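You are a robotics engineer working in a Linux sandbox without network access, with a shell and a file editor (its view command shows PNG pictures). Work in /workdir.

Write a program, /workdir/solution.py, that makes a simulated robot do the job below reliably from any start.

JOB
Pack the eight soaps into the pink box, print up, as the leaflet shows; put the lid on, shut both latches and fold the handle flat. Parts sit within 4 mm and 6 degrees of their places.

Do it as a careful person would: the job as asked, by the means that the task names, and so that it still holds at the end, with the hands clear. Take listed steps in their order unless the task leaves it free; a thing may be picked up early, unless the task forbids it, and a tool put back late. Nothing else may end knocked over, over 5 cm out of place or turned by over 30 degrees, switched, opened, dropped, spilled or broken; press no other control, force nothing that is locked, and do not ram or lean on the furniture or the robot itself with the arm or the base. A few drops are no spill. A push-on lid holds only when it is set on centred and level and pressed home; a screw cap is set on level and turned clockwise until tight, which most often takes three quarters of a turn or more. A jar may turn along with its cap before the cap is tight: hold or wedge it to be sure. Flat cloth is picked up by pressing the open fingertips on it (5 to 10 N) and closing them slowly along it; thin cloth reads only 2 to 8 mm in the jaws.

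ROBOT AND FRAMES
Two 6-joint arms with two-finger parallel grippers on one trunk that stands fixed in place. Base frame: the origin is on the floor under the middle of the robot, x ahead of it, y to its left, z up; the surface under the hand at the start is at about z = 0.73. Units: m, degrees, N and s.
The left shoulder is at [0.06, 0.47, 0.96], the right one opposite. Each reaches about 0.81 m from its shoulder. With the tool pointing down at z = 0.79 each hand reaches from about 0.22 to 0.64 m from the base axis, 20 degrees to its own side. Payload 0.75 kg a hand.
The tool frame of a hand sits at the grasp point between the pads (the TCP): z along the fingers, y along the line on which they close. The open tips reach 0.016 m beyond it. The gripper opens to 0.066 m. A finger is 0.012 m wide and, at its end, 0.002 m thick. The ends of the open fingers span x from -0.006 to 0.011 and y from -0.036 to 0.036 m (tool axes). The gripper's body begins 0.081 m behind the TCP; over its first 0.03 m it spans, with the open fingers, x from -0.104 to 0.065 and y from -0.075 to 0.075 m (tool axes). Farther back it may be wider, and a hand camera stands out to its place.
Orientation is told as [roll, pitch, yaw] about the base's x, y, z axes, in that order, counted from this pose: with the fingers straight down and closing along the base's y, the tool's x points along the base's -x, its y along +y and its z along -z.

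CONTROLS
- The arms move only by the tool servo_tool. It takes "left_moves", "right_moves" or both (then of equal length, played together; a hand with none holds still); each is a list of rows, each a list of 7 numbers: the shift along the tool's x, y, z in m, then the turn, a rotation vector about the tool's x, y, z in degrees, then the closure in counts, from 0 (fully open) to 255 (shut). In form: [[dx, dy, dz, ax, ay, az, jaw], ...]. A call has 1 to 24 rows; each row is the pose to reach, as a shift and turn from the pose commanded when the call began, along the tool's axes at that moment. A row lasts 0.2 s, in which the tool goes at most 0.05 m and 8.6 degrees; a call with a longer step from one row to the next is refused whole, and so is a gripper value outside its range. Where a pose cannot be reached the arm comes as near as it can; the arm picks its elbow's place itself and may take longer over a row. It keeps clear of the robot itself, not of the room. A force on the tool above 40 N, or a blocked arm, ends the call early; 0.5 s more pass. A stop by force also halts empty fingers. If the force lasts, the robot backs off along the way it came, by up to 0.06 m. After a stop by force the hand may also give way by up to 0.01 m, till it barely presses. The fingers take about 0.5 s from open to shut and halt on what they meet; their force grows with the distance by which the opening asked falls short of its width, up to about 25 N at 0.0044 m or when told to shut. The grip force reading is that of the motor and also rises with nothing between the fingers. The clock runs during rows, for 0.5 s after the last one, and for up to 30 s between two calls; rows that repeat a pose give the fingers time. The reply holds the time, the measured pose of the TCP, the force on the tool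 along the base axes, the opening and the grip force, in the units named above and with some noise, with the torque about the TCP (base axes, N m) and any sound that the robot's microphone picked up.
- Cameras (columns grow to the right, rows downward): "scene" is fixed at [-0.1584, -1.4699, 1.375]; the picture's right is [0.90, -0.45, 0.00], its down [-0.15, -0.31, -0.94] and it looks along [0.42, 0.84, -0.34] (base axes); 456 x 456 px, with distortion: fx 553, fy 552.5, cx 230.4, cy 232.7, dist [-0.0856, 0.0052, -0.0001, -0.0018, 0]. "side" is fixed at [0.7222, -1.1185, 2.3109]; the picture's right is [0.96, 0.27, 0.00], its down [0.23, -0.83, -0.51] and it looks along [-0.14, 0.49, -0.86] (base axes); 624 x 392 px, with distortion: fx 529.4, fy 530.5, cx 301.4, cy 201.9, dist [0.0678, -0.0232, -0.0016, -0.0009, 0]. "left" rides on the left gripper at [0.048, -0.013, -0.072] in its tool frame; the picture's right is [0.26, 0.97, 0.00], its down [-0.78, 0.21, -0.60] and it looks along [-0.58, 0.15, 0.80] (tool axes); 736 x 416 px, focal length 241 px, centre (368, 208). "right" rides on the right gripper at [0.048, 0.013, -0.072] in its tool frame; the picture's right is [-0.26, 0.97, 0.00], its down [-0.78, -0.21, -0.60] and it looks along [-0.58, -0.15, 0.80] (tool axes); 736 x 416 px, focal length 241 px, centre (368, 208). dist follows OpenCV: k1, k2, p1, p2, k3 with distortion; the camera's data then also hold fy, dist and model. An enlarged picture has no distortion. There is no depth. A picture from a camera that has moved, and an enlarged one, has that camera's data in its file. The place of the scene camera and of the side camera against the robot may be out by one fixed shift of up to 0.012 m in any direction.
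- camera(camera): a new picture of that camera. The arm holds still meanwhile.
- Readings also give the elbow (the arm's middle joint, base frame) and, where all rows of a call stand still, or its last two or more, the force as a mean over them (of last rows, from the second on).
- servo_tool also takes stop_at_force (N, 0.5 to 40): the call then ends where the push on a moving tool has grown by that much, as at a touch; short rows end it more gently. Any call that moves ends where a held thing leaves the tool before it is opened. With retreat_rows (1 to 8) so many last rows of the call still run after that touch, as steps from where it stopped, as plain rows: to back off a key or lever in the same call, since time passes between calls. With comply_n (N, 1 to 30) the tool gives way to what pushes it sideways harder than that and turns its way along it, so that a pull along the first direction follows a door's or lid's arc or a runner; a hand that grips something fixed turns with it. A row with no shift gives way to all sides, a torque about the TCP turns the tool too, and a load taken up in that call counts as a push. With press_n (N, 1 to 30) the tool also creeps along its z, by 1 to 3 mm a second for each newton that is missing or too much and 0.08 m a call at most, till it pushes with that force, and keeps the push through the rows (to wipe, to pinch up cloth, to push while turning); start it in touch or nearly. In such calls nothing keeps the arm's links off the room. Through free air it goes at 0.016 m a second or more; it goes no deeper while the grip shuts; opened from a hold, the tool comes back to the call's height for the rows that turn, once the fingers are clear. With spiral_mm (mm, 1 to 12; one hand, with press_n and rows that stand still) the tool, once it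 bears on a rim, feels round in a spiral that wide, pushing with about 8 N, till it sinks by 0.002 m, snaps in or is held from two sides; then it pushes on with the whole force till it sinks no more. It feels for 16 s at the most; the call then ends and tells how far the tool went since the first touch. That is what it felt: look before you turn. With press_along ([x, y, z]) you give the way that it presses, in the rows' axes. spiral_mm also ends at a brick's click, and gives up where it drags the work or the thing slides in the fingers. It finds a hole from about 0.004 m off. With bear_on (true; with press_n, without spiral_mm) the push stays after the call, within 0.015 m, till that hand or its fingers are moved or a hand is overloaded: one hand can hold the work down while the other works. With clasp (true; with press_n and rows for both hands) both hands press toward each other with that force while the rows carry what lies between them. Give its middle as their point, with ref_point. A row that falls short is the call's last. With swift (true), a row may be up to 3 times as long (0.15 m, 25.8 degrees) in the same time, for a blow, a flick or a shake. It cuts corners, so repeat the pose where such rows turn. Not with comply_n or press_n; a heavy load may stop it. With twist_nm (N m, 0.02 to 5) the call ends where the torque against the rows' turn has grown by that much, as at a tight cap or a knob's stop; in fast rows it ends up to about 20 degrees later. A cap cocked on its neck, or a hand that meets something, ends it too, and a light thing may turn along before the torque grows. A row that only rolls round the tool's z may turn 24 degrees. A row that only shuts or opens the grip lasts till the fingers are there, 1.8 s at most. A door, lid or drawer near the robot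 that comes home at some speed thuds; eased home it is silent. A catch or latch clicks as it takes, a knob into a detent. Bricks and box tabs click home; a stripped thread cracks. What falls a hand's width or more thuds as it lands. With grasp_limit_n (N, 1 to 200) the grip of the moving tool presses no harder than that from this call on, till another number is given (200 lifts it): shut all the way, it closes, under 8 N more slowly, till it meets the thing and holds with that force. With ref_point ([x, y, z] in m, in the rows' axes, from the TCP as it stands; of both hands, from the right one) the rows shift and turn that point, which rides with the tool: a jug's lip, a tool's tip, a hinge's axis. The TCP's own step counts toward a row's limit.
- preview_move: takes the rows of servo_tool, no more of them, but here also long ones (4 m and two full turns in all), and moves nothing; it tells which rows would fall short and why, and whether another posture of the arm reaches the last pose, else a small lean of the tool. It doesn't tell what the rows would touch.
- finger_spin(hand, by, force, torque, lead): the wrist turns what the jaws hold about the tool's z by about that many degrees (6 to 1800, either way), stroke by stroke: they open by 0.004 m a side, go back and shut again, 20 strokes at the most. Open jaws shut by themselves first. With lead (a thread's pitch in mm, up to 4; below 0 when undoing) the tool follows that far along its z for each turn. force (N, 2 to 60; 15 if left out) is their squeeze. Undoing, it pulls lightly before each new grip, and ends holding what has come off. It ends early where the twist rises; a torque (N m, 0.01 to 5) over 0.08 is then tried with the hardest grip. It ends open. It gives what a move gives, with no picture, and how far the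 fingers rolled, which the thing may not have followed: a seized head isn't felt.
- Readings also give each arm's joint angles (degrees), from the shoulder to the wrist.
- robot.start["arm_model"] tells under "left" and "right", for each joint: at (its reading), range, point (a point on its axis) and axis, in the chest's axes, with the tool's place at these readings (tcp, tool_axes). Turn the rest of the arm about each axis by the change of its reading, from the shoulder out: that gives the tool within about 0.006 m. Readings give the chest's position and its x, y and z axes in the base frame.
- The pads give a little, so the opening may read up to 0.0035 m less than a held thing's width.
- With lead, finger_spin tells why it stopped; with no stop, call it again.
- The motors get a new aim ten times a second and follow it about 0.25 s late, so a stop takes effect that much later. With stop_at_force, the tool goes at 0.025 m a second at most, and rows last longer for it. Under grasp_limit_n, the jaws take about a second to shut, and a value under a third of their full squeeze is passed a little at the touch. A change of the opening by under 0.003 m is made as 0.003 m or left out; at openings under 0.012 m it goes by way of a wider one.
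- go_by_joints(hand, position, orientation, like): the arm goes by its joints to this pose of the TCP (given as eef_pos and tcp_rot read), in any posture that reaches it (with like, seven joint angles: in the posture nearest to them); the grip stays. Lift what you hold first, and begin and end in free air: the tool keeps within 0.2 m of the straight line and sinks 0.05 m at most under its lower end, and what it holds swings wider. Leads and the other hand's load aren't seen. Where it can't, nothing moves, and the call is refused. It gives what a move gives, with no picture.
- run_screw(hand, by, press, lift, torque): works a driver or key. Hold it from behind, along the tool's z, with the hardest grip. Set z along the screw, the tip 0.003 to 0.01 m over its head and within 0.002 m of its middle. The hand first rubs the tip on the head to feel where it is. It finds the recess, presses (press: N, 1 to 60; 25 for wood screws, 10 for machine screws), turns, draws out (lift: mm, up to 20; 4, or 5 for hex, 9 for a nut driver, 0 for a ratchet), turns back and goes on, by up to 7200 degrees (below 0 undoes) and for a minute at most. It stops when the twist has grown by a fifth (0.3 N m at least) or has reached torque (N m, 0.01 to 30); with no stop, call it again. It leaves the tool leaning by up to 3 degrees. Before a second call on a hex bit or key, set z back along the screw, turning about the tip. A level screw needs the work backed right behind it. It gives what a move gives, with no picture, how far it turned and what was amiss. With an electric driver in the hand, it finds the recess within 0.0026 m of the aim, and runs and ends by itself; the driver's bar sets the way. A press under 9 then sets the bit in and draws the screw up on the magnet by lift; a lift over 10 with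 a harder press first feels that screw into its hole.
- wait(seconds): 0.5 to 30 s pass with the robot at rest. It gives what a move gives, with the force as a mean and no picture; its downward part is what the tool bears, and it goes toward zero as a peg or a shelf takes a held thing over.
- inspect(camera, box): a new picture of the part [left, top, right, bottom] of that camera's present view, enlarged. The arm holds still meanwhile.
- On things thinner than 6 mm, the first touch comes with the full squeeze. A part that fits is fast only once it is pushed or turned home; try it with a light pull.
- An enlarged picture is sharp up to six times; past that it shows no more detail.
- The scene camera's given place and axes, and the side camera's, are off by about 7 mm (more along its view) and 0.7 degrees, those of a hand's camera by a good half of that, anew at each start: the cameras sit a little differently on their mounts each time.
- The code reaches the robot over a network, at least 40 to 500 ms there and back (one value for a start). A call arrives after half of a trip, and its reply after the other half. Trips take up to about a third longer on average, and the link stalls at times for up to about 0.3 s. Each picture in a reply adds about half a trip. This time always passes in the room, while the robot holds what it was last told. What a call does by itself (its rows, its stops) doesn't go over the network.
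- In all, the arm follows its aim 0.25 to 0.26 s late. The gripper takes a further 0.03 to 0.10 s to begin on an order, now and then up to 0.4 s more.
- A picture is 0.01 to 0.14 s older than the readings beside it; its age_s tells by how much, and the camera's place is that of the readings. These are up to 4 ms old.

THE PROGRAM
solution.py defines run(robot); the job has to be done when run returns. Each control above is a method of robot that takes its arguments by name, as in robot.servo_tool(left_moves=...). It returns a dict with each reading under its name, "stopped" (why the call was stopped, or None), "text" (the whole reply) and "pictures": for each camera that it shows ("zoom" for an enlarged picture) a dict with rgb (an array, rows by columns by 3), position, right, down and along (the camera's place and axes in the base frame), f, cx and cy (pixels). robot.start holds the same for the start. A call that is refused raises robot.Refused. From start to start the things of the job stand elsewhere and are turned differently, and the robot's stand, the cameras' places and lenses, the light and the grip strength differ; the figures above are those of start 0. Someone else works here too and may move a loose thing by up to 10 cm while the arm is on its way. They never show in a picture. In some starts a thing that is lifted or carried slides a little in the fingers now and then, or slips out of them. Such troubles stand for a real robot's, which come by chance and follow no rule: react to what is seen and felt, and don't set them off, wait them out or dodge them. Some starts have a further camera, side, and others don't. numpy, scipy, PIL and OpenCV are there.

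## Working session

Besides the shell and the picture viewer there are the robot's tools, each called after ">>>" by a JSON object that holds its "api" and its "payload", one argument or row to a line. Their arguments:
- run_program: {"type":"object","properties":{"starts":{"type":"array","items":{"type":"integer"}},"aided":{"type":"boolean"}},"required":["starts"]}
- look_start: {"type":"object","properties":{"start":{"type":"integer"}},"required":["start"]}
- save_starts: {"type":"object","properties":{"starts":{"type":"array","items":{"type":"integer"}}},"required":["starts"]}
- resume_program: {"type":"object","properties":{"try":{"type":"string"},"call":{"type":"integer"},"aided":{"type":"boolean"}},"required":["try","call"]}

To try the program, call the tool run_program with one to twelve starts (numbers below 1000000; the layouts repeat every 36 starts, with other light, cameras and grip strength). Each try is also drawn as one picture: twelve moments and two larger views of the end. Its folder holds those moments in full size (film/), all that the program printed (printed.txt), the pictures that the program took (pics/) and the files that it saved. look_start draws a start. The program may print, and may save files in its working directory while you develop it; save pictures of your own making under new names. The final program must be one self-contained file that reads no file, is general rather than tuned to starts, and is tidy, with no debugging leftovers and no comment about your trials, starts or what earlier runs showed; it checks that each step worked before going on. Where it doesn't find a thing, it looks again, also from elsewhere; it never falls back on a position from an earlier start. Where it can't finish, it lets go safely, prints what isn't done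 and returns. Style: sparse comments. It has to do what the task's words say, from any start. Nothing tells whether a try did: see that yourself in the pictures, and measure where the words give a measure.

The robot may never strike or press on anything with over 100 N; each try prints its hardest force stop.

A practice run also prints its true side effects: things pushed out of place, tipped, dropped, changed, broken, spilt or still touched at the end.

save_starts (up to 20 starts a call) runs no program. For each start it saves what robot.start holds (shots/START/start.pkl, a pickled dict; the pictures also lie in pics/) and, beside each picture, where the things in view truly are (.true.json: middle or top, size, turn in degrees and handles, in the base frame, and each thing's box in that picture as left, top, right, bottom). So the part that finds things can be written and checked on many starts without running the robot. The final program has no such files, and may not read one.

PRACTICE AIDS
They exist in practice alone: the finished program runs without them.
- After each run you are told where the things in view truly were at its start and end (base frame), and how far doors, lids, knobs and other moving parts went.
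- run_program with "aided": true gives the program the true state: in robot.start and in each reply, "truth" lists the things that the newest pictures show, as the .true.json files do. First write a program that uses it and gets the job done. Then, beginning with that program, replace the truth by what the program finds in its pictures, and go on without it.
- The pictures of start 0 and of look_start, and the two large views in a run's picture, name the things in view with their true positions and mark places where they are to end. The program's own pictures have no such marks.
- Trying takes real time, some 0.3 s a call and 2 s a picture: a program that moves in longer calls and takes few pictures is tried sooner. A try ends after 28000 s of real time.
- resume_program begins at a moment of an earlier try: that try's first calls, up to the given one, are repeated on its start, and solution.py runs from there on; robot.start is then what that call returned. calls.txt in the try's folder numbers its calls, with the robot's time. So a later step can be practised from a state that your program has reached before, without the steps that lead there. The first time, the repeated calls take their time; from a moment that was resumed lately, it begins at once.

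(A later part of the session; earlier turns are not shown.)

```bash
cd /workdir && wc -l dev/src/*.py && cat dev/build.py dev/dbg.py dev/r1.py dev/sub.py
```

```text
   208 dev/src/a_core.py
   383 dev/src/b_vision.py
    98 dev/src/c_world.py
    68 dev/src/d_room.py
   205 dev/src/e_arm.py
   223 dev/src/f_plan.py
   298 dev/src/g_look.py
   207 dev/src/h_handle.py
   182 dev/src/i_pack.py
   260 dev/src/j_close.py
    40 dev/src/k_run.py
  2172 total
import sys,os,textwrap,base64
os.chdir('/workdir')
def prints():
    s='# Grey pictures of the printed faces, 1 mm a pixel (JPEG).\nPRINT_PICTURES = {\n'
    for k in('red','green','cream'):
        t=base64.b64encode(open(f'dev/print_{k}.jpg','rb').read()).decode()
        s+=f"    '{k}': (\n"+''.join(f"        '{t[i:i+108]}'\n" for i in range(0,len(t),108))+'    ),\n'
    return s+'}\n\n'
def source(*extra):
    fs=sorted(os.listdir('dev/src')); fs=[f for f in fs if f.endswith('.py')]
    s=open('dev/src/'+fs[0]).read()+prints()+''.join(open('dev/src/'+f).read() for f in fs[1:])
    return s.rstrip()+'\n'+''.join('\n\n'+open(e).read() for e in extra)
if __name__=='__main__':
    open('solution.py','w').write(source(*sys.argv[1:])); open('dev/sol.py','w').write(source())
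import pickle, time, traceback
np.set_printoptions(suppress=True, precision=4, linewidth=170)
LOG = []
import builtins
_f = open('log.txt', 'w'); EVENTS = []
def print(*a, **k):
    builtins.print(*a, **k, file=_f); _f.flush(); s = ' '.join(map(str, a))
    if s.startswith(('Setback', 'Not done', 'The box is', 'Traceback', 'regrip')) or '] !' in s or 'Error' in s: EVENTS.append(f'[{SPY[0].n}]' + s.strip()[-600 if 'Error' in s else 0:].replace('Setback: ', '').replace('the ', ''))
SPY = []
class Spy:
    def __init__(s, r): s.r, s.start, s.Refused, s.n, s.truth = r, r.start, r.Refused, 0, {}
    def __getattr__(s, k):
        def f(**kw):
            rep = getattr(s.r, k)(**kw); s.n += 1
            for l in rep['text'].split('\n'):
                if any(w in l.lower() for w in ('reach', 'sound', 'hear', 'stopped', 'click', 'thud', 'slip', 'left the')): print(f'   [{s.n}] !', l[:200])
            if rep.get('truth') and k == 'camera': s.truth = rep['truth']
            return rep
        return f
def report(job):
    for t in job.things + [job.leaflet]: print('  ', t.kind, t.known, job.estimate.x[t.slots].round(3), end=';')
    print()
_obs = Scene.observe
def observe(self, arm):
    v = _obs(self, arm)
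    LOG.append(dict(n=arm.robot.n, hand=arm.hand, q=v.q, load=v.load, gap=arm.gap, mount=v.mount, balance=arm.balance, grasp=v.grasp, cam=self.camera(v), truth=arm.robot.truth,
                    poses=[(t.kind, self.pose(t), t.known) for t in self.things], seen=[(self.things.index(t), s.T, s.information, s.match, s.seen) for t, s in v.sightings.items()]))
    print(f'   [{arm.robot.n}] {arm.hand[0]} sees', ' '.join(f'{t.kind[0]}{s.match:.2f}' for t, s in v.sightings.items()), 'lost:' + ''.join(t.kind[0] for t in self.things if t.found and not t.known) if any(t.found and not t.known for t in self.things) else '',
          '' if not arm.held else 'NOT IN HAND' if v.grasp is None else f'tip in {arm.held.kind} {((inv(v.grasp) @ TIP)[:3, 3] * 1000).round(1)} {Rotation.from_matrix((inv(v.grasp) @ inv(DOWN))[:3, :3]).as_euler("xyz", degrees=True).round(1)}')
    return v
Scene.observe = observe
GO = []
_go = Arm.go
def go(self, way, step=0.02, learn=True, dwell=False):
    q0, c0 = self.q, self.command
    _go(self, way, step, learn, dwell)
    GO.append(dict(n=self.robot.n, hand=self.hand, q0=q0, c0=c0, way=np.array(way), command=self.command, q=self.q, load=self.load, learn=learn, step=step, force=self.force))
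Arm.go = go
def guarded(f):
    def run(robot):
        SPY.append(Spy(robot))
        try: f(SPY[0])
        except Exception: print(traceback.format_exc()[-900:])
        builtins.print('; '.join(EVENTS)[-1100:], 'wall', round(time.time() - T0))
        pickle.dump(LOG, open('log.pkl', 'wb')); pickle.dump(GO, open('go.pkl', 'wb'))
    return run
def true_off(job, index):
    tr = job.arms['right'].robot.truth
    if not tr: return None
    tr = tr if isinstance(tr, list) else tr.get('things', tr)
    mid = lambda t: np.array(t['centre'])
    yaw = lambda t: t['yaw']
    try:
        b = [t for t in tr if t['name'] == 'storage box'][0]
        B = flat(*mid(b)[:2], yaw(b)); B = B @ turn('z', 180 * ((inv(B) @ job.pose(job.box))[0, 0] < 0))
        S = B @ slot_pose(index); c = (S @ up(-SOAP[SLOTS[index][0]][2] / 2))[:3, 3]
        s = min((t for t in tr if t['name'] == 'soap pack'), key=lambda t: norm(mid(t) - c))
        return (S[:3, :3].T @ (mid(s) - c) * 1000).round(1), round(wrap(yaw(s) - yaw_of(S), 180), 1)
    except Exception as e: return repr(e)
def resumed(robot, path=None):
    st = dict(robot.wait(seconds=0.5))
    if path:
        import sys, types
        class U(pickle.Unpickler):
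            def find_class(s, m, n): return globals()[n] if n in ('Job', 'Arm', 'Thing', 'Estimate', 'Scene') else super().find_class(m, n)
        job = Job.__new__(Job); job.__dict__ = U(open(path, 'rb')).load()
        job.pose = job.estimate.pose; job.robot = robot
        for t in job.things + [job.leaflet]: t.name = NAMES[t.kind]; t.__dict__.setdefault('lean', np.eye(4))
        for k, v in dict(surveyed=True, open_ends=[-90, 90], folded=False, tries=[0] * 8).items(): job.__dict__.setdefault(k, v)
        for a in job.arms.values(): a.robot = robot; a.clicked = False; a.read(st); a.__dict__.setdefault('learnt_at', a.q)
        return job
    st['pictures'] = {h: robot.camera(camera=h)['pictures'][h] for h in HANDS}
    robot.start = st
    return Job(robot)
def save(job, name='state.pkl'):
    import sys, types
    m = sys.modules.setdefault(Job.__module__, types.ModuleType(Job.__module__))
    for c in (Job, Arm, Thing, Estimate): setattr(m, c.__name__, c)
    rs = [a.robot for a in job.arms.values()]
    for a in job.arms.values(): a.robot = None
    pickle.dump({k: v for k, v in job.__dict__.items() if k not in ('pose', 'robot', 'filled')}, open(name, 'wb'))
    for a, r in zip(job.arms.values(), rs): a.robot = r
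def zoom(job, arm, point, k=4):
    v = arm.picture() if False else None
    cam = arm.tool @ arm.mount; P = apply(inv(cam), [point])[0]; u = P[:2] / P[2] * 241.3 + [368, 208]
    w, h = 368 / k, 208 / k; u = np.clip(u, [w, h], [736 - w, 416 - h])
    p = arm.robot.inspect(camera=arm.hand, box=[int(x) for x in (u[0] - w, u[1] - h, u[0] + w, u[1] + h)])['pictures']['zoom']
    LOG.append(dict(n=arm.robot.n, hand=arm.hand, cam=cam, zoom=(p['f'], p['cx'], p['cy']), poses=[(t.kind, job.pose(t), t.known) for t in job.things], q=arm.q, zaxes=camera_place(p), given=forward(arm.hand, arm.q) @ arm.given_mount))
    print('zoom', arm.robot.n)
def angles(arm):
    tr = arm.robot.truth; tr = tr if isinstance(tr, list) else tr.get('things', [])
    return [(t['name'].split()[-2][0] + t['name'].split()[-1][0], t['now']) for t in tr if 'now' in t] + [t['centre'][:2] + [t['yaw']] for t in tr if t['name'] == 'storage box']
def checkpoint(job):
    n = job.robot.n; save(job, f's{n}.pkl'); print('-- checkpoint', n, 'cpu', round(time.process_time()), 'wall', round(time.time() - T0))
T0 = time.time()
def true_lid(arm):
    tr = {t['name']: t for t in arm.robot.truth or []}
    return [(tr[k]['centre'], tr[k]['yaw'], tr[k].get('tilt')) for k in ('soap box lid', 'storage box') if k in tr]
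@guarded
def run(robot):
    Job(robot).work()
def sub(p, *pairs):
    p='/workdir/dev/'+p; s=open(p).read()
    for a,b in pairs:
        assert s.count(a)==1,(p,a,s.count(a)); s=s.replace(a,b)
    open(p,'w').write(s)
def span(p,a,b,new):
    p='/workdir/dev/'+p; s=open(p).read(); i=s.index(a); j=s.index(b,i) if b else len(s)
    open(p,'w').write(s[:i]+new+s[j:])
```

```bash
cd /workdir && cat dev/src/k_run.py dev/src/j_close.py
```

```text
# ---------------------------------------------------------------- the job

class Job(Closing):
    def steps(self):
        """Each step's name, whether it is still to do, and the action that works on it."""
        return (('freeing the hands', any(arm.held for arm in self.arms.values()), self.recover),
                ('finding the things', not self.surveyed, self.survey),
                ('packing the soaps', not self.lid.packed and bool(self.unfinished_slots()), self.pack_next),
                ('putting the lid on', not self.lid.packed, self.put_lid),
                ('shutting the latches', bool(self.open_ends), self.shut_latch),
                ('folding the handle', not self.folded, self.fold_handle))

    def attempt(self, action):
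        try:
            action()
            return True
        except (Setback, self.robot.Refused) as setback:
            print('Setback:', setback)
            return False

    def work(self):
        setbacks = 0
        while setbacks < 6:
            actions = [action for _, to_do, action in self.steps() if to_do]
            if not actions:
                break
            if self.attempt(actions[0]):
                setbacks, self.attempted = 0, []
                checkpoint(self)  # DEBUG
            else:
                setbacks += 1
                self.attempt(self.recover)
        for arm in self.arms.values():
            self.attempt(lambda: arm.travel(PARKED[arm.hand], self.layout()))
        left = [name for name, to_do, _ in self.steps() if to_do]
        print('Not done: ' + ', '.join(left) if left else 'The box is packed and shut.')


def run(robot):
    Job(robot).work()
# ---------------------------------------------------------------- lid, latches and handle

LATCH_HINGE = shift(0.158, 0, -0.013)
HANDLE_HINGE, HANDLE_RADIUS = up(0.018), 0.0345
HANDLE = np.array([[side * x, 0, r] for side in (1, -1) for x, r in (
    (0.005, 0.0345), (0.015, 0.0345), (0.025, 0.0345), (0.035, 0.0338), (0.043, 0.031), (0.05, 0.026),
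    (0.054, 0.019), (0.053, 0.012))])


# The lower fingertip's ways round a latch's hinge, in mm outward and up. Its pad first drags the hanging
# flap out by its end, then gets under it, lifts it and tips it toward the lid.
BEFORE_FLAP, UNDER_FLAP = (14, -33), (-3, -33)
DRAG_OUT = [(-3, -24), (7, -22), (16, -17), (22, -25), BEFORE_FLAP]
LIFT = [(0, -23), (9, -17), (16, -8), (19, 4), (16, 13), (11, 18), (6, 18), (1, 18), (-4, 18)]


def latch_tools(hinge, end, lean, swing, path):
    """Poses of a hand that points at the box's end, one finger over the other, its camera toward the robot."""
    x, z = np.transpose(path) / 1000
    turned = turn('z', swing) @ turn('y', lean) @ DOWN @ turn('z', end)
    tip = TIP @ shift(0, -np.sign(turned[2, 1]) * OPEN / 2)
    return hinge @ shift(x + 0.0045 * abs(np.sin(swing * DEG)), 0.02 * np.sin(swing * DEG), z) @ turned @ inv(tip)


def handle_angle(view, lid):
    """How far the handle leans from upright toward the lid's y: where the picture is bluer than on both sides."""
    angles = np.arange(-94.0, 95)
    bar = view.project(apply(lid @ HANDLE_HINGE @ turn('x', -angles), HANDLE))
    along = np.concatenate([np.gradient(half, axis=1) for half in np.split(bar, 2, 1)], 1)
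    across = unit(along)[..., ::-1] * [1, -1] * view.f / norm(lid[:3, 3])
    blue = blur(blueness(view.rgb), 0.8)
    inner = np.mean([sample(blue, bar + k * across) for k in (-0.0015, 0, 0.0015)], 0)
    outer = np.mean([sample(blue, bar + k * across) for k in (-0.007, 0.007)], 0)
    score = (np.clip(inner - outer, -0.01, 0.04) * (sample(view.free, bar) > 0.99)).mean(1)
    print('handle score', score.max().round(4))  # DEBUG
    return angles[score.argmax()] if score.max() > 0.006 else None


def flap_hangs(view, lid):
    """Whether the pink bar behind the latch toward the lid's x shows; None if the fingers hide the place."""
    bar = view.project(apply(lid @ LATCH_HINGE, grid([-0.004, 0, 0.0026], np.linspace(-0.02, 0.02, 9), [0.009])))
    shown = sample(view.free, bar) > 0.99
    return bool(np.median(redness(sample(view.rgb, bar))[shown]) > 0.05) if shown.sum() > 2 else None


def lid_rise(lid):
    """How far the highest edge of a lid stands above its place on the box."""
    return apply(lid, outline_points(LID_OUT, 0)[0])[:, 2].max() - TABLE - LID_SEAT


class Closing(Packing):
    def __init__(self, robot):
        super().__init__(robot)
        self.seated, self.open_ends, self.folded = False, [-90, 90], False

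    def lid_frame(self, end=90):
        """The lid's pose with x toward the robot's left (90) or right (-90)."""
        lid = up(LID_SEAT) @ self.pose(self.box)
        return lid @ turn('z', 180 * (lid[1, 0] * end < 0))

    def seat_for(self, arm, grip):
        """The lid's place in the box's frame, the way round that suits the arm."""
        return max((flat(0, 0, flip, LID_SEAT) for flip in (0, 180)),
                   key=lambda T: joint_margin(arm.joints_for(HOVER @ self.pose(self.box) @ T @ grip)))

    def try_seat(self, arm, seat):
        """Lowers the lid; gives how high it stays."""
        def over(height):
            return up(height) @ self.pose(self.box) @ seat @ inv(arm.grasp)

        arm.line(over(0.022), learn=True)
        arm.settle(over(0.015), arm.grasp)
        self.check_held(arm)
        arm.settle(over(0.013), arm.grasp)
        self.lower(arm, over(-0.001), arm.grasp, 0.004)
        self.check_held(arm)
        lid = inv(self.pose(self.box)) @ arm.tool @ arm.grasp  # DEBUG
        print('lid', (lid[:3, 3] * 1000).round(1), tilt_of(lid).round(1), arm.force, true_lid(arm))  # DEBUG
        return lid_rise(arm.tool @ arm.grasp)

    def put_lid(self):
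        self.station_box()
        arm, grip = self.take('right'), LID_HOLDS[0].grip
        self.look_in_box(arm)
        # The lid will hide the box, so the arm first sees it from the posture that sets the lid on.
        self.glance(arm, self.box, up(0.03) @ self.pose(self.box) @ self.seat_for(arm, grip) @ grip)
        self.fetch('lid', LID_HOLDS)
        seat = self.seat_for(arm, inv(arm.grasp))
        arm.travel(HOVER @ self.pose(self.box) @ seat @ inv(arm.grasp), self.layout())
        self.check_held(arm)
        for x, y in ((0, 0), (4, 0), (-4, 0), (0, 3.5), (0, -3.5), (7, 0), (-7, 0)):
            high = self.try_seat(arm, shift(x / 1000, y / 1000) @ seat)
            if not 0.0065 < high < 0.025:
                break
            arm.line(up(0.02) @ arm.tool, step=0.012)
            self.check_held(arm)
        if high > 0.0065:
            raise Setback('the lid does not go down')
        self.lid.packed = True
        self.release(arm, TABLE + LID_SEAT)
        arm.line(up(0.06) @ arm.tool, step=0.015)

    def write_off(self, arm):
        thing = arm.held
        super().write_off(arm)
        if thing is self.lid and self.over_box(self.pose(thing)[:3, 3]):
            thing.packed = True

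    def check_lid(self):
        """Looks whether the lid lies flat on the box, and takes it off again if not."""
        arm = self.take('right')
        arm.opening = OPEN
        for distance, aside in BOX_VIEWS:
            arm.travel(self.box_view(arm, distance + 0.03, aside), self.layout())
            view = arm.picture()
            view.hide_fingers(arm.mount, arm.gap)
            sighting = follow_outline(view, inv(self.camera(view)) @ self.lid_frame(), lid_edges)
            if sighting:
                break
        else:
            self.lid.packed, self.lid.known, self.lid.z = False, False, TABLE
            raise Setback('the lid is not seen on the box')
        lid = self.camera(view) @ sighting.T
        print('lid rise', round(lid_rise(lid) * 1000, 1), tilt_of(lid).round(1), sighting.match)  # DEBUG
        if lid_rise(lid) > 0.007:
            self.estimate.put(self.lid, lid)
            self.lid.lean, arm.opening = inv(self.pose(self.lid)) @ lid, LID_HOLDS[0].opening
            T = max((lid @ hold.grip for hold in LID_HOLDS[:2]), key=lambda T: joint_margin(arm.joints_for(T)))
            arm.travel(HOVER @ T, self.layout())
            self.grasp(arm, self.lid, T, 0.04)
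            raise Setback('the lid lay askew')
        self.seated = True
        self.look_in_box(arm, 0.25)

    def see_closed(self, view, end=90):
        """The lid's frame as this picture's camera sees it."""
        if self.box not in view.sightings:
            self.box.known = False
            raise Setback('the box is not where it was')
        return view.sightings[self.box].T @ inv(self.pose(self.box)) @ self.lid_frame(end)

    def look_close(self, arm, *places):
        """The arm's errors are little known where it points level, so each picture may shift it."""
        for place in places or [None]:
            if place is not None:
                arm.travel(place, self.layout())
            self.estimate.doubt_arm(arm.hand, spread(0.003, 0.4))
            a = inv(self.pose(self.box)) @ arm.tool @ TIP  # DEBUG
            view = self.observe(arm)
            print('surprise', round(self.estimate.surprise), ((inv(self.pose(self.box)) @ arm.tool @ TIP - a)[:3, 3] * 1000).round(1))  # DEBUG
            if self.box in view.sightings or not places:
                return view
        return self.see_closed(view)

    def line_up(self, end):
        """Brings an arm before a latch; gives the arm, its poses along a path and a place to look from."""
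        self.search([self.box])
        others = self.layout(self.box, self.lid)
        for swing, lean, hand in itertools.product((0, 10, -10, 20, -20, 30, -30, 42, -42), (88, 80), HANDS):
            def tools(*path):
                return latch_tools(self.lid_frame(end) @ LATCH_HINGE, end, lean, swing, path)

            def place(height):
                return up(height) @ tools(UNDER_FLAP)[0] @ shift(0.03, 0, -0.075)

            way = np.concatenate([[place(0.11), place(0)], tools(UNDER_FLAP, *LIFT)])
            q = self.arms[hand].joints_for(way)
            if joint_margin(q).min() > 3 and q[:, 2].min() > 20 and gaps(others, apply(way, gripper_points(OPEN))).min() > 0.015:
                arm = self.take(hand)
                arm.opening = OPEN
                self.look_close(arm, place(0.11), place(0.14), place(0.08))
                arm.travel(place(0), self.layout())
                self.look_close(arm)
                print('stroke', hand, swing, lean, q[2])  # DEBUG
                return arm, tools, place(0.11)
        raise Setback('a latch is out of reach')

    def stroke_latch(self, end):
        """Gives whether the latch clicked, and whether its flap still hangs."""
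        arm, tools, place = self.line_up(end)
        def say(tag, p):  # DEBUG
            print(tag, p, (self.lid_frame(end)[:3, :3].T @ arm.miss(tools(p)[0]) * 1000).round(1), arm.force, (arm.command - arm.q).round(1))  # DEBUG
        for point in ((24, -44), (20, -24), BEFORE_FLAP):
            arm.line(*tools(point), learn=True)
        self.look_close(arm)
        arm.clicked = False
        for way in (DRAG_OUT, LIFT):
            for point in (BEFORE_FLAP, UNDER_FLAP):
                arm.settle(tools(point)[0], across=0.002, upright=0.002, tries=3)
                say('at', point)  # DEBUG
            for point in way:
                arm.line(*tools(point), step=0.008)
                say('at', point)  # DEBUG
                if arm.clicked or norm(arm.miss(tools(point)[0])) > 0.009:
                    break
        arm.line(shift(*0.025 * self.lid_frame(end)[:3, 0]) @ arm.tool, place)
        self.estimate.loosen(self.box, (0.003, 0.003, 1))
        view = self.look_close(arm)
        hangs = flap_hangs(view, self.see_closed(view, end)) if self.box in view.sightings else None
        print('latch', arm.clicked, hangs, angles(arm))  # DEBUG
        return arm.clicked, not arm.clicked if hangs is None else hangs

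    def shut_latch(self):
        """A latch clicks as it takes; one that stays up through three silent strokes was shut already."""
        for _ in range(3):
            clicked, hangs = self.stroke_latch(self.open_ends[0])
            if hangs:
                raise Setback('a latch has not shut')
            if clicked:
                break
        self.open_ends.pop(0)

    def see_handle(self):
        self.search([self.box])
        arm, lid = self.take('right'), self.lid_frame()
        arm.opening = 0.03
        view = self.look_at(arm, lid[:3, 3] + [0, 0, 0.02], 0.28, yaw_of(lid) - np.array([40, 50]), (36, 28), (0, -0.45, 1))
        angle = handle_angle(view, self.see_closed(view))
        print('handle', angle, angles(arm))  # DEBUG
        if angle is None:
            raise Setback('the handle is not seen')
        return arm, angle

    def push_handle(self, arm, side, path):
        """Leads both fingertips along a path: mm toward one side of the handle's hinge and over it."""
        hinge, path = self.lid_frame() @ HANDLE_HINGE, np.array(path) / 1000
        for tilt in (0, 8, 16, 24):
            tools = hinge @ shift(0, side * path[:, 0], path[:, 1]) @ turn('z', -90) @ grip_pose(tilt, 0, 0)
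            if arm.joints_for(tools)[:, 2].min() > 17:
                break
        arm.travel(up(0.03) @ tools[0], self.layout())
        arm.line(tools[0], learn=True)
        arm.settle(tools[0], across=0.001, upright=0.002)
        arm.line(*tools[1:], step=0.008)
        print('pushed', (arm.miss(tools[-1]) * 1000).round(1), arm.force)  # DEBUG
        arm.line(up(0.03) @ shift(*(tools[-2] - tools[-1])[:3, 3] / 2) @ tools[-1])

    def fold_handle(self):
        """The handle folds to one side only; a light nudge tells which."""
        arm, angle = self.see_handle()
        for nudge, side in itertools.product((7, 11), (-1, 1)):
            if abs(angle) < 5:
                self.push_handle(arm, side, [(-21, 28), (nudge - 7, 28)])
                angle = self.see_handle()[1]
        if abs(angle) < 5:
            raise Setback('the handle does not give')
        side = np.sign(angle)
        if abs(angle) < 45:
            self.push_handle(arm, side, [(-21, 28), (0, 27), (12, 21), (22, 12)])
            angle = self.see_handle()[1]
        for depth in (0, -4, -8):
            if 45 <= abs(angle) < 84:
                reach, height = 34.5 * np.sin(abs(angle) * DEG), 34.5 * np.cos(angle * DEG)
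                self.push_handle(arm, side, [(reach, height + 12), (33, height / 2), (34, depth)])
                angle = self.see_handle()[1]
        if abs(angle) < 84:
            raise Setback('the handle is not flat')
        self.folded = True
```

```bash
cd /workdir && cat dev/src/h_handle.py dev/src/i_pack.py
```

```text
# ---------------------------------------------------------------- moving things about

DRAG_FORCE = 14


def grip_width(thing):
    return SOAP[thing.kind][1] if thing.kind in SOAP else 0.0065


class Handling(Scene):
    def __init__(self, robot):
        super().__init__(robot)
        self.attempted, self.failures = [], []

    def approach(self, thing, hold, height=0.045):
        """Hovers over a thing until a fresh picture finds it right under the hand."""
        arm = self.take(hold.hand)
        arm.opening, self.attempted = hold.opening, [self.pose(thing) @ hold.grip]
        for _ in range(3):
            planned = self.pose(thing)
            self.glance(arm, thing, up(height) @ planned @ hold.grip)
            change = to_twist(inv(planned) @ self.pose(thing))
            if norm(change[:2]) > 0.02 or abs(change[5]) > 12 * DEG:
                raise Setback(f'the {thing.name} lies elsewhere')
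            if norm(change[:2]) < 0.008:
                break
        T = self.pose(thing) @ hold.grip
        if gaps(self.layout(thing), apply(T, hold.points)).min() < 0:
            raise Setback(f'something is in the way at the {thing.name}')
        return arm, T

    def lower(self, arm, T, point=TIP, slack=0.002):
        """Goes down to T; False if something holds the tool up."""
        arm.line(T, step=0.012)
        for _ in range(3):
            high = arm.miss(T, point)[2]
            if high < slack or high > 0.007 or arm.pressed:
                break
            arm.line(up(-0.001) @ T)
        return arm.miss(T, point)[2] < slack + 0.002

    def grasp(self, arm, thing, T, lift):
        """Goes down round a thing, shuts the fingers on it and lifts it."""
        top = apply(self.pose(thing), BODY[thing.kind])[:, 2].max()
        above = up(top + 0.007 - apply(T, gripper_points(arm.opening))[:, 2].min()) @ T
        arm.line(above, learn=True)
        arm.settle(above)
        if not self.lower(arm, T):
            raise Setback(f'a finger landed on the {thing.name}')
        opening = arm.opening
        arm.fingers(0)
        if not -0.005 < arm.gap - grip_width(thing) < 0.003:
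            arm.fingers(opening)
            raise Setback(f'the fingers missed the {thing.name}')
        arm.held, arm.grasp, thing.packed = thing, inv(arm.tool) @ self.pose(thing), False
        arm.line(up(lift) @ arm.tool, step=0.012)
        self.check_held(arm)

    def pick(self, thing, hold):
        arm, T = self.approach(thing, hold)
        self.grasp(arm, thing, T, 0.04)
        return arm

    def check_held(self, arm):
        """Looks at what the hand holds, and at what else is in view."""
        view = self.observe(arm)
        if view.grasp is None:
            arm.fingers(0)
            if not -0.005 < arm.gap - grip_width(arm.held) < 0.003:
                raise Setback(f'the {arm.held.name} has slipped')
            view = self.observe(arm)
        return view

    def release(self, arm, z):
        thing, T = arm.held, arm.tool @ arm.grasp
        arm.fingers(OPEN if thing.kind in SOAP else 0.04)
        arm.held = None
        middle = apply(T, [[0, 0, (TABLE - thing.table_z) / 2]])[0]
        self.estimate.put(thing, flat(*middle[:2], yaw_of(T)), z, (0.004, 0.004, 3))

    def set_down(self, arm, goal):
        arm.travel(up(0.035) @ goal @ inv(arm.grasp), self.layout())
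        self.observe(arm)
        self.lower(arm, up(-0.0005) @ goal @ inv(arm.grasp), arm.grasp)
        self.release(arm, arm.held.table_z)
        arm.line(HOVER @ arm.tool, step=0.015)

    def put_aside(self, arm):
        """Sets what the hand holds down on the nearest free place."""
        thing, layout, here = arm.held, self.layout(), arm.tool @ arm.grasp
        planner = Planner(self.estimate, layout, self.front)
        goals = planner.places(thing, np.arange(0.27, 0.62, 0.03), np.arange(-0.75, 0.35, 0.03),
                               yaw_of(here) + np.arange(-90, 91, 45))
        cost, blocked = planner.holding(Hold('carry', arm.hand, inv(arm.grasp), 0), goals[:, None], layout)
        room = gaps(layout, apply(goals, SPACE[thing.kind])).min(1)
        cost += norm(goals[:, :2, 3] - here[:2, 3]) + 2 * ramp(-room, -0.04, -0.01) + 10 * (blocked.any(1) | (room < 0.01))
        if cost.min() > 10:
            raise Setback(f'no free place for the {thing.name}')
        self.set_down(arm, goals[cost.argmin()])

    def carry(self, move):
        self.set_down(self.pick(move.thing, move.hold), move.goal)

    def slide(self, move):
        """Pinches the box's rim and slides the box along the table."""
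        hold = move.hold
        arm, T = self.approach(self.box, hold)
        arm.line(up(0.02) @ T, learn=True)
        arm.settle(up(0.02) @ T, across=0.0015)
        self.lower(arm, T)
        arm.fingers(0)
        before = self.pose(self.box)
        grip = inv(before) @ arm.tool
        try:
            if not 0.006 < arm.gap < 0.02:
                raise Setback('the fingers missed the rim')
            arm.line(*between(before, move.goal, np.linspace(0.25, 1, 4)) @ grip, step=0.015)
        finally:
            self.estimate.put(self.box, arm.tool @ inv(grip), doubt=(0.01, 0.01, 5))
            self.box_moved(before)
            arm.fingers(hold.opening)
        arm.line(HOVER @ arm.tool)
        self.look_in_box(arm)

    def drag(self, move):
        """Presses the fingertips on a thing and draws it along the table."""
        thing, hold = move.thing, move.hold
        arm, T = self.approach(thing, hold, 0.035)
        arm.line(up(0.012) @ T, learn=True)
        arm.settle(up(0.012) @ T, across=0.002, tries=3)
        arm.press(T, DRAG_FORCE / 2)
        arm.press(up(arm.miss(T)[2]) @ T, DRAG_FORCE)
        start, way = self.pose(thing), (move.goal - self.pose(thing))[:3, 3] * [1, 1, 0]
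        steps, height = int(norm(way) / 0.04) + 1, arm.miss(T)[2]
        print('pressing', (arm.miss(T) * 1000).round(1), arm.force, arm.q.round(), (arm.command - arm.q).round(1))  # DEBUG
        for part, grip in zip(np.arange(1, steps + 1) / steps, hold.grips(steps + 1)[1:]):
            arm.press(up(height) @ pose(part * way + 0.006 * unit(way)) @ start @ grip, DRAG_FORCE)
            print('dragging', (arm.miss(T) * 1000).round(1), arm.force)  # DEBUG
            if arm.miss(T)[2] < height - 0.008:
                break
            height = arm.miss(T)[2]
            self.estimate.put(thing, pose(arm.miss(T)) @ start, doubt=(0.02, 0.02, 15))
        arm.line(HOVER @ up(height - arm.miss(T)[2]) @ arm.tool)
        self.glance(arm, thing, arm.tool)
        if (self.pose(thing) - start)[:3, 3] @ unit(way) < 0.3 * norm(way):
            raise Setback(f'the {thing.name} does not follow the fingers')

    def make(self, move):
        print('move', move.thing.kind, move.hold.how, move.hold.hand, self.pose(move.thing)[:2, 3].round(3), move.goal[:2, 3].round(3), yaw_of(move.goal).round())  # DEBUG
        {'carry': self.carry, 'slide': self.slide, 'drag': self.drag}[move.hold.how](move)

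    def planner(self):
        self.search([thing for thing in self.loose() if not thing.known])
        return Planner(self.estimate, self.layout(), self.front, self.failures)

    def fetch(self, kind, holds):
        """Gets a thing of this kind into the right hand, making room and handing it over as needed."""
        for _ in range(10):
            planner = self.planner()
            move = planner.toward_pick([thing for thing in self.loose() if thing.kind == kind], holds, [self.box])
            if not move:
                break
            if move.goal is None:
                return self.pick(move.thing, move.hold)
            self.make(move)
        raise Setback(f'no {NAMES[kind]} comes within reach')

    def box_view(self, arm, distance, aside):
        box = self.pose(self.box)
        yaw = wrap(yaw_of(box) - 90, 180) + 15 + aside
        return self.viewpoint(arm, box[:3, 3] + [0, 0, BOX_HEIGHT], distance, [yaw], (-10, 0, 10, 20), (-0.08, -0.27, 1))

    def look_in_box(self, arm, distance=0.22, aside=0):
        box = self.pose(self.box)
        view = self.glance(arm, self.box, self.box_view(arm, distance, aside))
        if arm.held and norm((self.pose(self.box) - box)[:2, 3]) > 0.015:
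            raise Setback('the box has been moved')
        return view

    def back_off(self, arm):
        """Draws the hand straight up from between things."""
        points = apply(arm.tool, arm.points())
        near = gaps({self.box: self.pose(self.box)}, points)[0] < 0.01
        rise = TABLE + (BOX_HEIGHT + 0.025 if near else 0.07) - points[:, 2].min()
        if rise > 0.005:
            arm.go([arm.raised(arm.q, part * rise) for part in (0.33, 0.67, 1)], learn=False)

    def write_off(self, arm):
        """What the hand held has fallen and has to be found again."""
        thing, arm.held = arm.held, None
        self.estimate.put(thing, arm.tool @ arm.grasp, thing.table_z)
        thing.known = False

    def recover(self):
        """Frees both hands after a setback; the hold that was last tried is avoided from now on."""
        self.failures, self.attempted = self.failures + self.attempted, []
        for arm in self.arms.values():
            if arm.held:
                arm.fingers(0)
                if arm.gap < max(grip_width(arm.held) - 0.008, 0.0015):
                    self.write_off(arm)
            self.back_off(arm)
            if arm.held:
                self.observe(arm)
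                self.put_aside(arm)


# ---------------------------------------------------------------- packing

BOX_VIEWS = ((0.22, 0), (0.17, 30), (0.19, -30), (0.26, 0))
SLOT_PITCH = 0.071
SLOTS = [('red', -1), ('red', 1), ('green', 0)] * 2 + [('cream', -1), ('cream', 1)]


def slot_pose(index):
    """Where a soap belongs, in the box's frame."""
    column = SLOTS[index][1]
    top = BOX_FLOOR + sum(SOAP[kind][2] for kind, other in SLOTS[:index + 1] if other == column)
    return shift(column * SLOT_PITCH, 0, top) @ turn('z', 90)


def slot_grip(index):
    """In the first layer the hand leans, so that its cameras clear the rim and the walls."""
    return grip_pose(15, 0.016, 0.013) if index < 2 else grip_pose(9, 0.007, 0.013) if index == 2 else grip_pose(0, 0, 0.015)


def rocked(kind, roll, pitch):
    """A soap tipped about its middle and raised to stand on its lowest edge."""
    middle = up(-SOAP[kind][2] / 2)
    T = turn('y', pitch) @ turn('x', roll)
    half = SOAP[kind] / 2 - 0.003
    return up(np.abs(T[..., 2, :3]) @ half - half[2]) @ middle @ T @ inv(middle)


def handy(box):
    """Whether the right arm can fill a box that stands so, and the arms can reach its latches."""
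    x, y, askew = box[..., 0, 3], box[..., 1, 3], wrap(yaw_of(box) - 90, 180)
    left_end = np.stack([x - 0.33 * np.sin(askew * DEG), y + 0.33 * np.cos(askew * DEG)], -1)
    return ((0.36 < x) & (x < 0.535) & (-0.335 < y) & (y < -0.2) & (np.abs(askew) < 17)
            & (norm(left_end - SHOULDER['left'][:2]) < 0.592))


class Packing(Handling):
    def __init__(self, robot):
        super().__init__(robot)
        self.tries = [0] * len(SLOTS)

    @property
    def filled(self):
        return {soap.slot: soap for soap in self.soaps if soap.packed}

    def station_box(self):
        """Brings the box to where both arms can work on it, its long side toward the robot."""
        for _ in range(14):
            planner = self.planner()
            soaps = [soap for soap in self.loose() if soap.kind in SOAP]
            if handy(self.pose(self.box)) and (self.filled or not any(
                    planner.stranded(soap, self.box, self.pose(self.box)) for soap in soaps)):
                return
            goals = planner.places(self.box, np.arange(0.38, 0.53, 0.02), np.arange(-0.32, -0.21, 0.02),
                                   [82, 90, 98, -82, -90, -98])
            goals = goals[handy(shift(0.015, -0.012) @ goals)]
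            cost = 12 * norm(goals[:, :2, 3] - [0.43, -0.27]) + np.abs(wrap(yaw_of(goals) - 95, 180)) / 20
            move = planner.toward_box_place(self.box, goals, cost)
            if not move:
                break
            self.make(move)
        raise Setback('no room for the box')

    def placing_pose(self, arm, slot):
        """The tool's pose that sets the held soap in this slot, as level as the walls allow."""
        kind, box = arm.held.kind, self.pose(self.box)
        slot = max((slot, slot @ turn('z', 180)), key=lambda T: -(box @ T @ inv(arm.grasp))[0, 0])
        angles = grid(np.arange(-18.0, 19), np.arange(-6.0, 7, 2))
        tools = slot @ rocked(kind, *angles.T) @ inv(arm.grasp)
        room = wall_gap(apply(tools, gripper_points(OPEN)))
        best = (np.abs(angles) @ [1, 3] + 4000 * np.maximum(0.0045 - room, 0)).argmin()
        print('placing', angles[best], room[best].round(4))  # DEBUG
        if room[best] < 0.0005:
            raise Setback(f'the {arm.held.name} sits badly in the fingers')
        return box @ tools[best]

    def set_in(self, arm, slot):
        """Lowers the held soap to this place in the box and lets go."""
        soap, top = arm.held, TABLE + slot[2, 3]
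        middle = up(-SOAP[soap.kind][2] / 2)
        T = self.placing_pose(arm, slot)
        rise = min((arm.tool @ arm.grasp)[2, 3], TABLE + BOX_HEIGHT + 0.025 + SOAP[soap.kind][2]) - top
        arm.line(up(rise) @ T, up(0.011) @ T, learn=True)
        for _ in range(3):
            grasp = arm.grasp
            arm.settle(up(0.003) @ T, grasp @ middle, 0.0007, 0.002)
            self.check_held(arm)
            if (np.abs(to_twist(inv(grasp) @ arm.grasp)) > spread(0.0008, 1.5)).any():
                T = self.placing_pose(arm, slot)
            miss = arm.miss(T, arm.grasp @ middle)
            print('settled', (miss * 1000).round(1), arm.force)  # DEBUG
            if norm(miss[:2]) < 0.0016 and miss[2] < 0.006:
                break
        if miss[2] > 0.008:
            raise Setback(f'the {soap.name} does not go down')
        soap.packed = True
        self.release(arm, top)
        # Seen from here and then from above with the rim, the soap tells the arm's error deep in the box.
        self.observe(arm)
        arm.line(up(TABLE + BOX_HEIGHT + 0.04 - top) @ arm.tool, step=0.015)

    def misfit(self, index):
        """How far a packed soap lies from its slot, as a part of what the job allows."""
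        off = inv(self.pose(self.box) @ slot_pose(index)) @ self.pose(self.filled[index])
        return max(norm(off[:3, 3]) / 0.004, abs(wrap(yaw_of(off), 180)) / 6, tilt_of(off) / 6)

    def write_off(self, arm):
        thing = arm.held
        super().write_off(arm)
        if thing.slot is not None and self.over_box(self.pose(thing)[:3, 3]):
            thing.packed, thing.z = True, TABLE + slot_pose(thing.slot)[2, 3]

    def see_packed(self, soap):
        """Looks into the box, from other places too if need be, till this soap shows."""
        arm = self.take('right')
        arm.opening = OPEN
        for distance, aside in BOX_VIEWS:
            if soap in self.look_in_box(arm, distance, aside).sightings:
                return
            soap.known = False
        soap.packed, soap.z = False, soap.table_z
        raise Setback(f'a {soap.name} is not seen in the box')

    def regrip(self, soap):
        """Takes hold of a soap in the box again."""
        arm, box, here = self.take('right'), self.pose(self.box), self.pose(soap)
        here = here @ turn('z', 180 * (here[0, 0] < 0))
        choices = grid(np.arange(-20, 21, 2), np.arange(0, 25, 3), np.arange(-0.01, 0.031, 0.005))
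        roll, tilt, offset = choices.T
        tools = (here @ shift(offset, 0, -0.009 - 0.033 * np.abs(np.sin(roll * DEG)))
                 @ turn('x', roll) @ turn('y', -tilt) @ DOWN @ inv(TIP))
        points = apply(tools, gripper_points(OPEN))
        room = wall_gap(apply(inv(box), points))
        others = {other: self.pose(other) for other in self.soaps if other.packed and other is not soap}
        if others:
            room = np.minimum(room, gaps(others, points).min(1) + 0.002)
        best = (np.abs(choices) @ [1, 0.3, 200] + 4000 * np.maximum(0.004 - room, 0)).argmin()
        print('regrip', choices[best], room[best])  # DEBUG
        if room[best] < 0:
            raise Setback(f'the fingers have no room at the {soap.name}')
        arm.opening = OPEN
        arm.travel(up(TABLE + BOX_HEIGHT + 0.04 - here[2, 3]) @ tools[best], self.layout())
        self.grasp(arm, soap, tools[best], 0.012)
        return arm

    def pack_next(self):
        """Sets the next soap in, or one that is out of place again, and looks at the result."""
        self.search([self.box])
        index = self.unfinished_slots()[0]
        slot = slot_pose(index)
        if index in self.filled:
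            if not self.filled[index].known:
                return self.see_packed(self.filled[index])
            if self.tries[index] > 8:
                raise Setback(f'a {self.filled[index].name} does not stay in its place')
            self.tries[index] += 1
            arm = self.regrip(self.filled[index])
        else:
            self.station_box()
            arm = self.fetch(SLOTS[index][0], either_way('carry', ['right'], [(slot_grip(index), 1)]))
            arm.held.slot = index
            self.look_in_box(arm, 0.19)
            if not self.filled:
                # Nothing guides the hand in the empty box, so the first soap goes by way of its middle.
                slot[0, 3], self.tries[index] = 0, -1
        self.set_in(arm, slot)
        self.see_packed(self.filled[index])
        off = inv(slot_pose(index)) @ inv(self.pose(self.box)) @ self.pose(self.filled[index])  # DEBUG
        print('PACKED', index, (off[:2, 3] * 1000).round(1), wrap(yaw_of(off), 180).round(1), 'true', true_off(self, index))  # DEBUG

    def unfinished_slots(self):
        def uncovered(index):
            return not any(other > index and SLOTS[other][1] == SLOTS[index][1] for other in self.filled)

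        def allowed(index):
            tries = self.tries[index]
            return 2 if tries > 5 else min(0.65 + 0.08 * tries, 0.92) if index == max(self.filled) else 0.92

        askew = [index for index, soap in self.filled.items()
                 if uncovered(index) and (not soap.known or self.misfit(index) > allowed(index))]
        return askew + [index for index in range(len(SLOTS)) if index not in self.filled]
```

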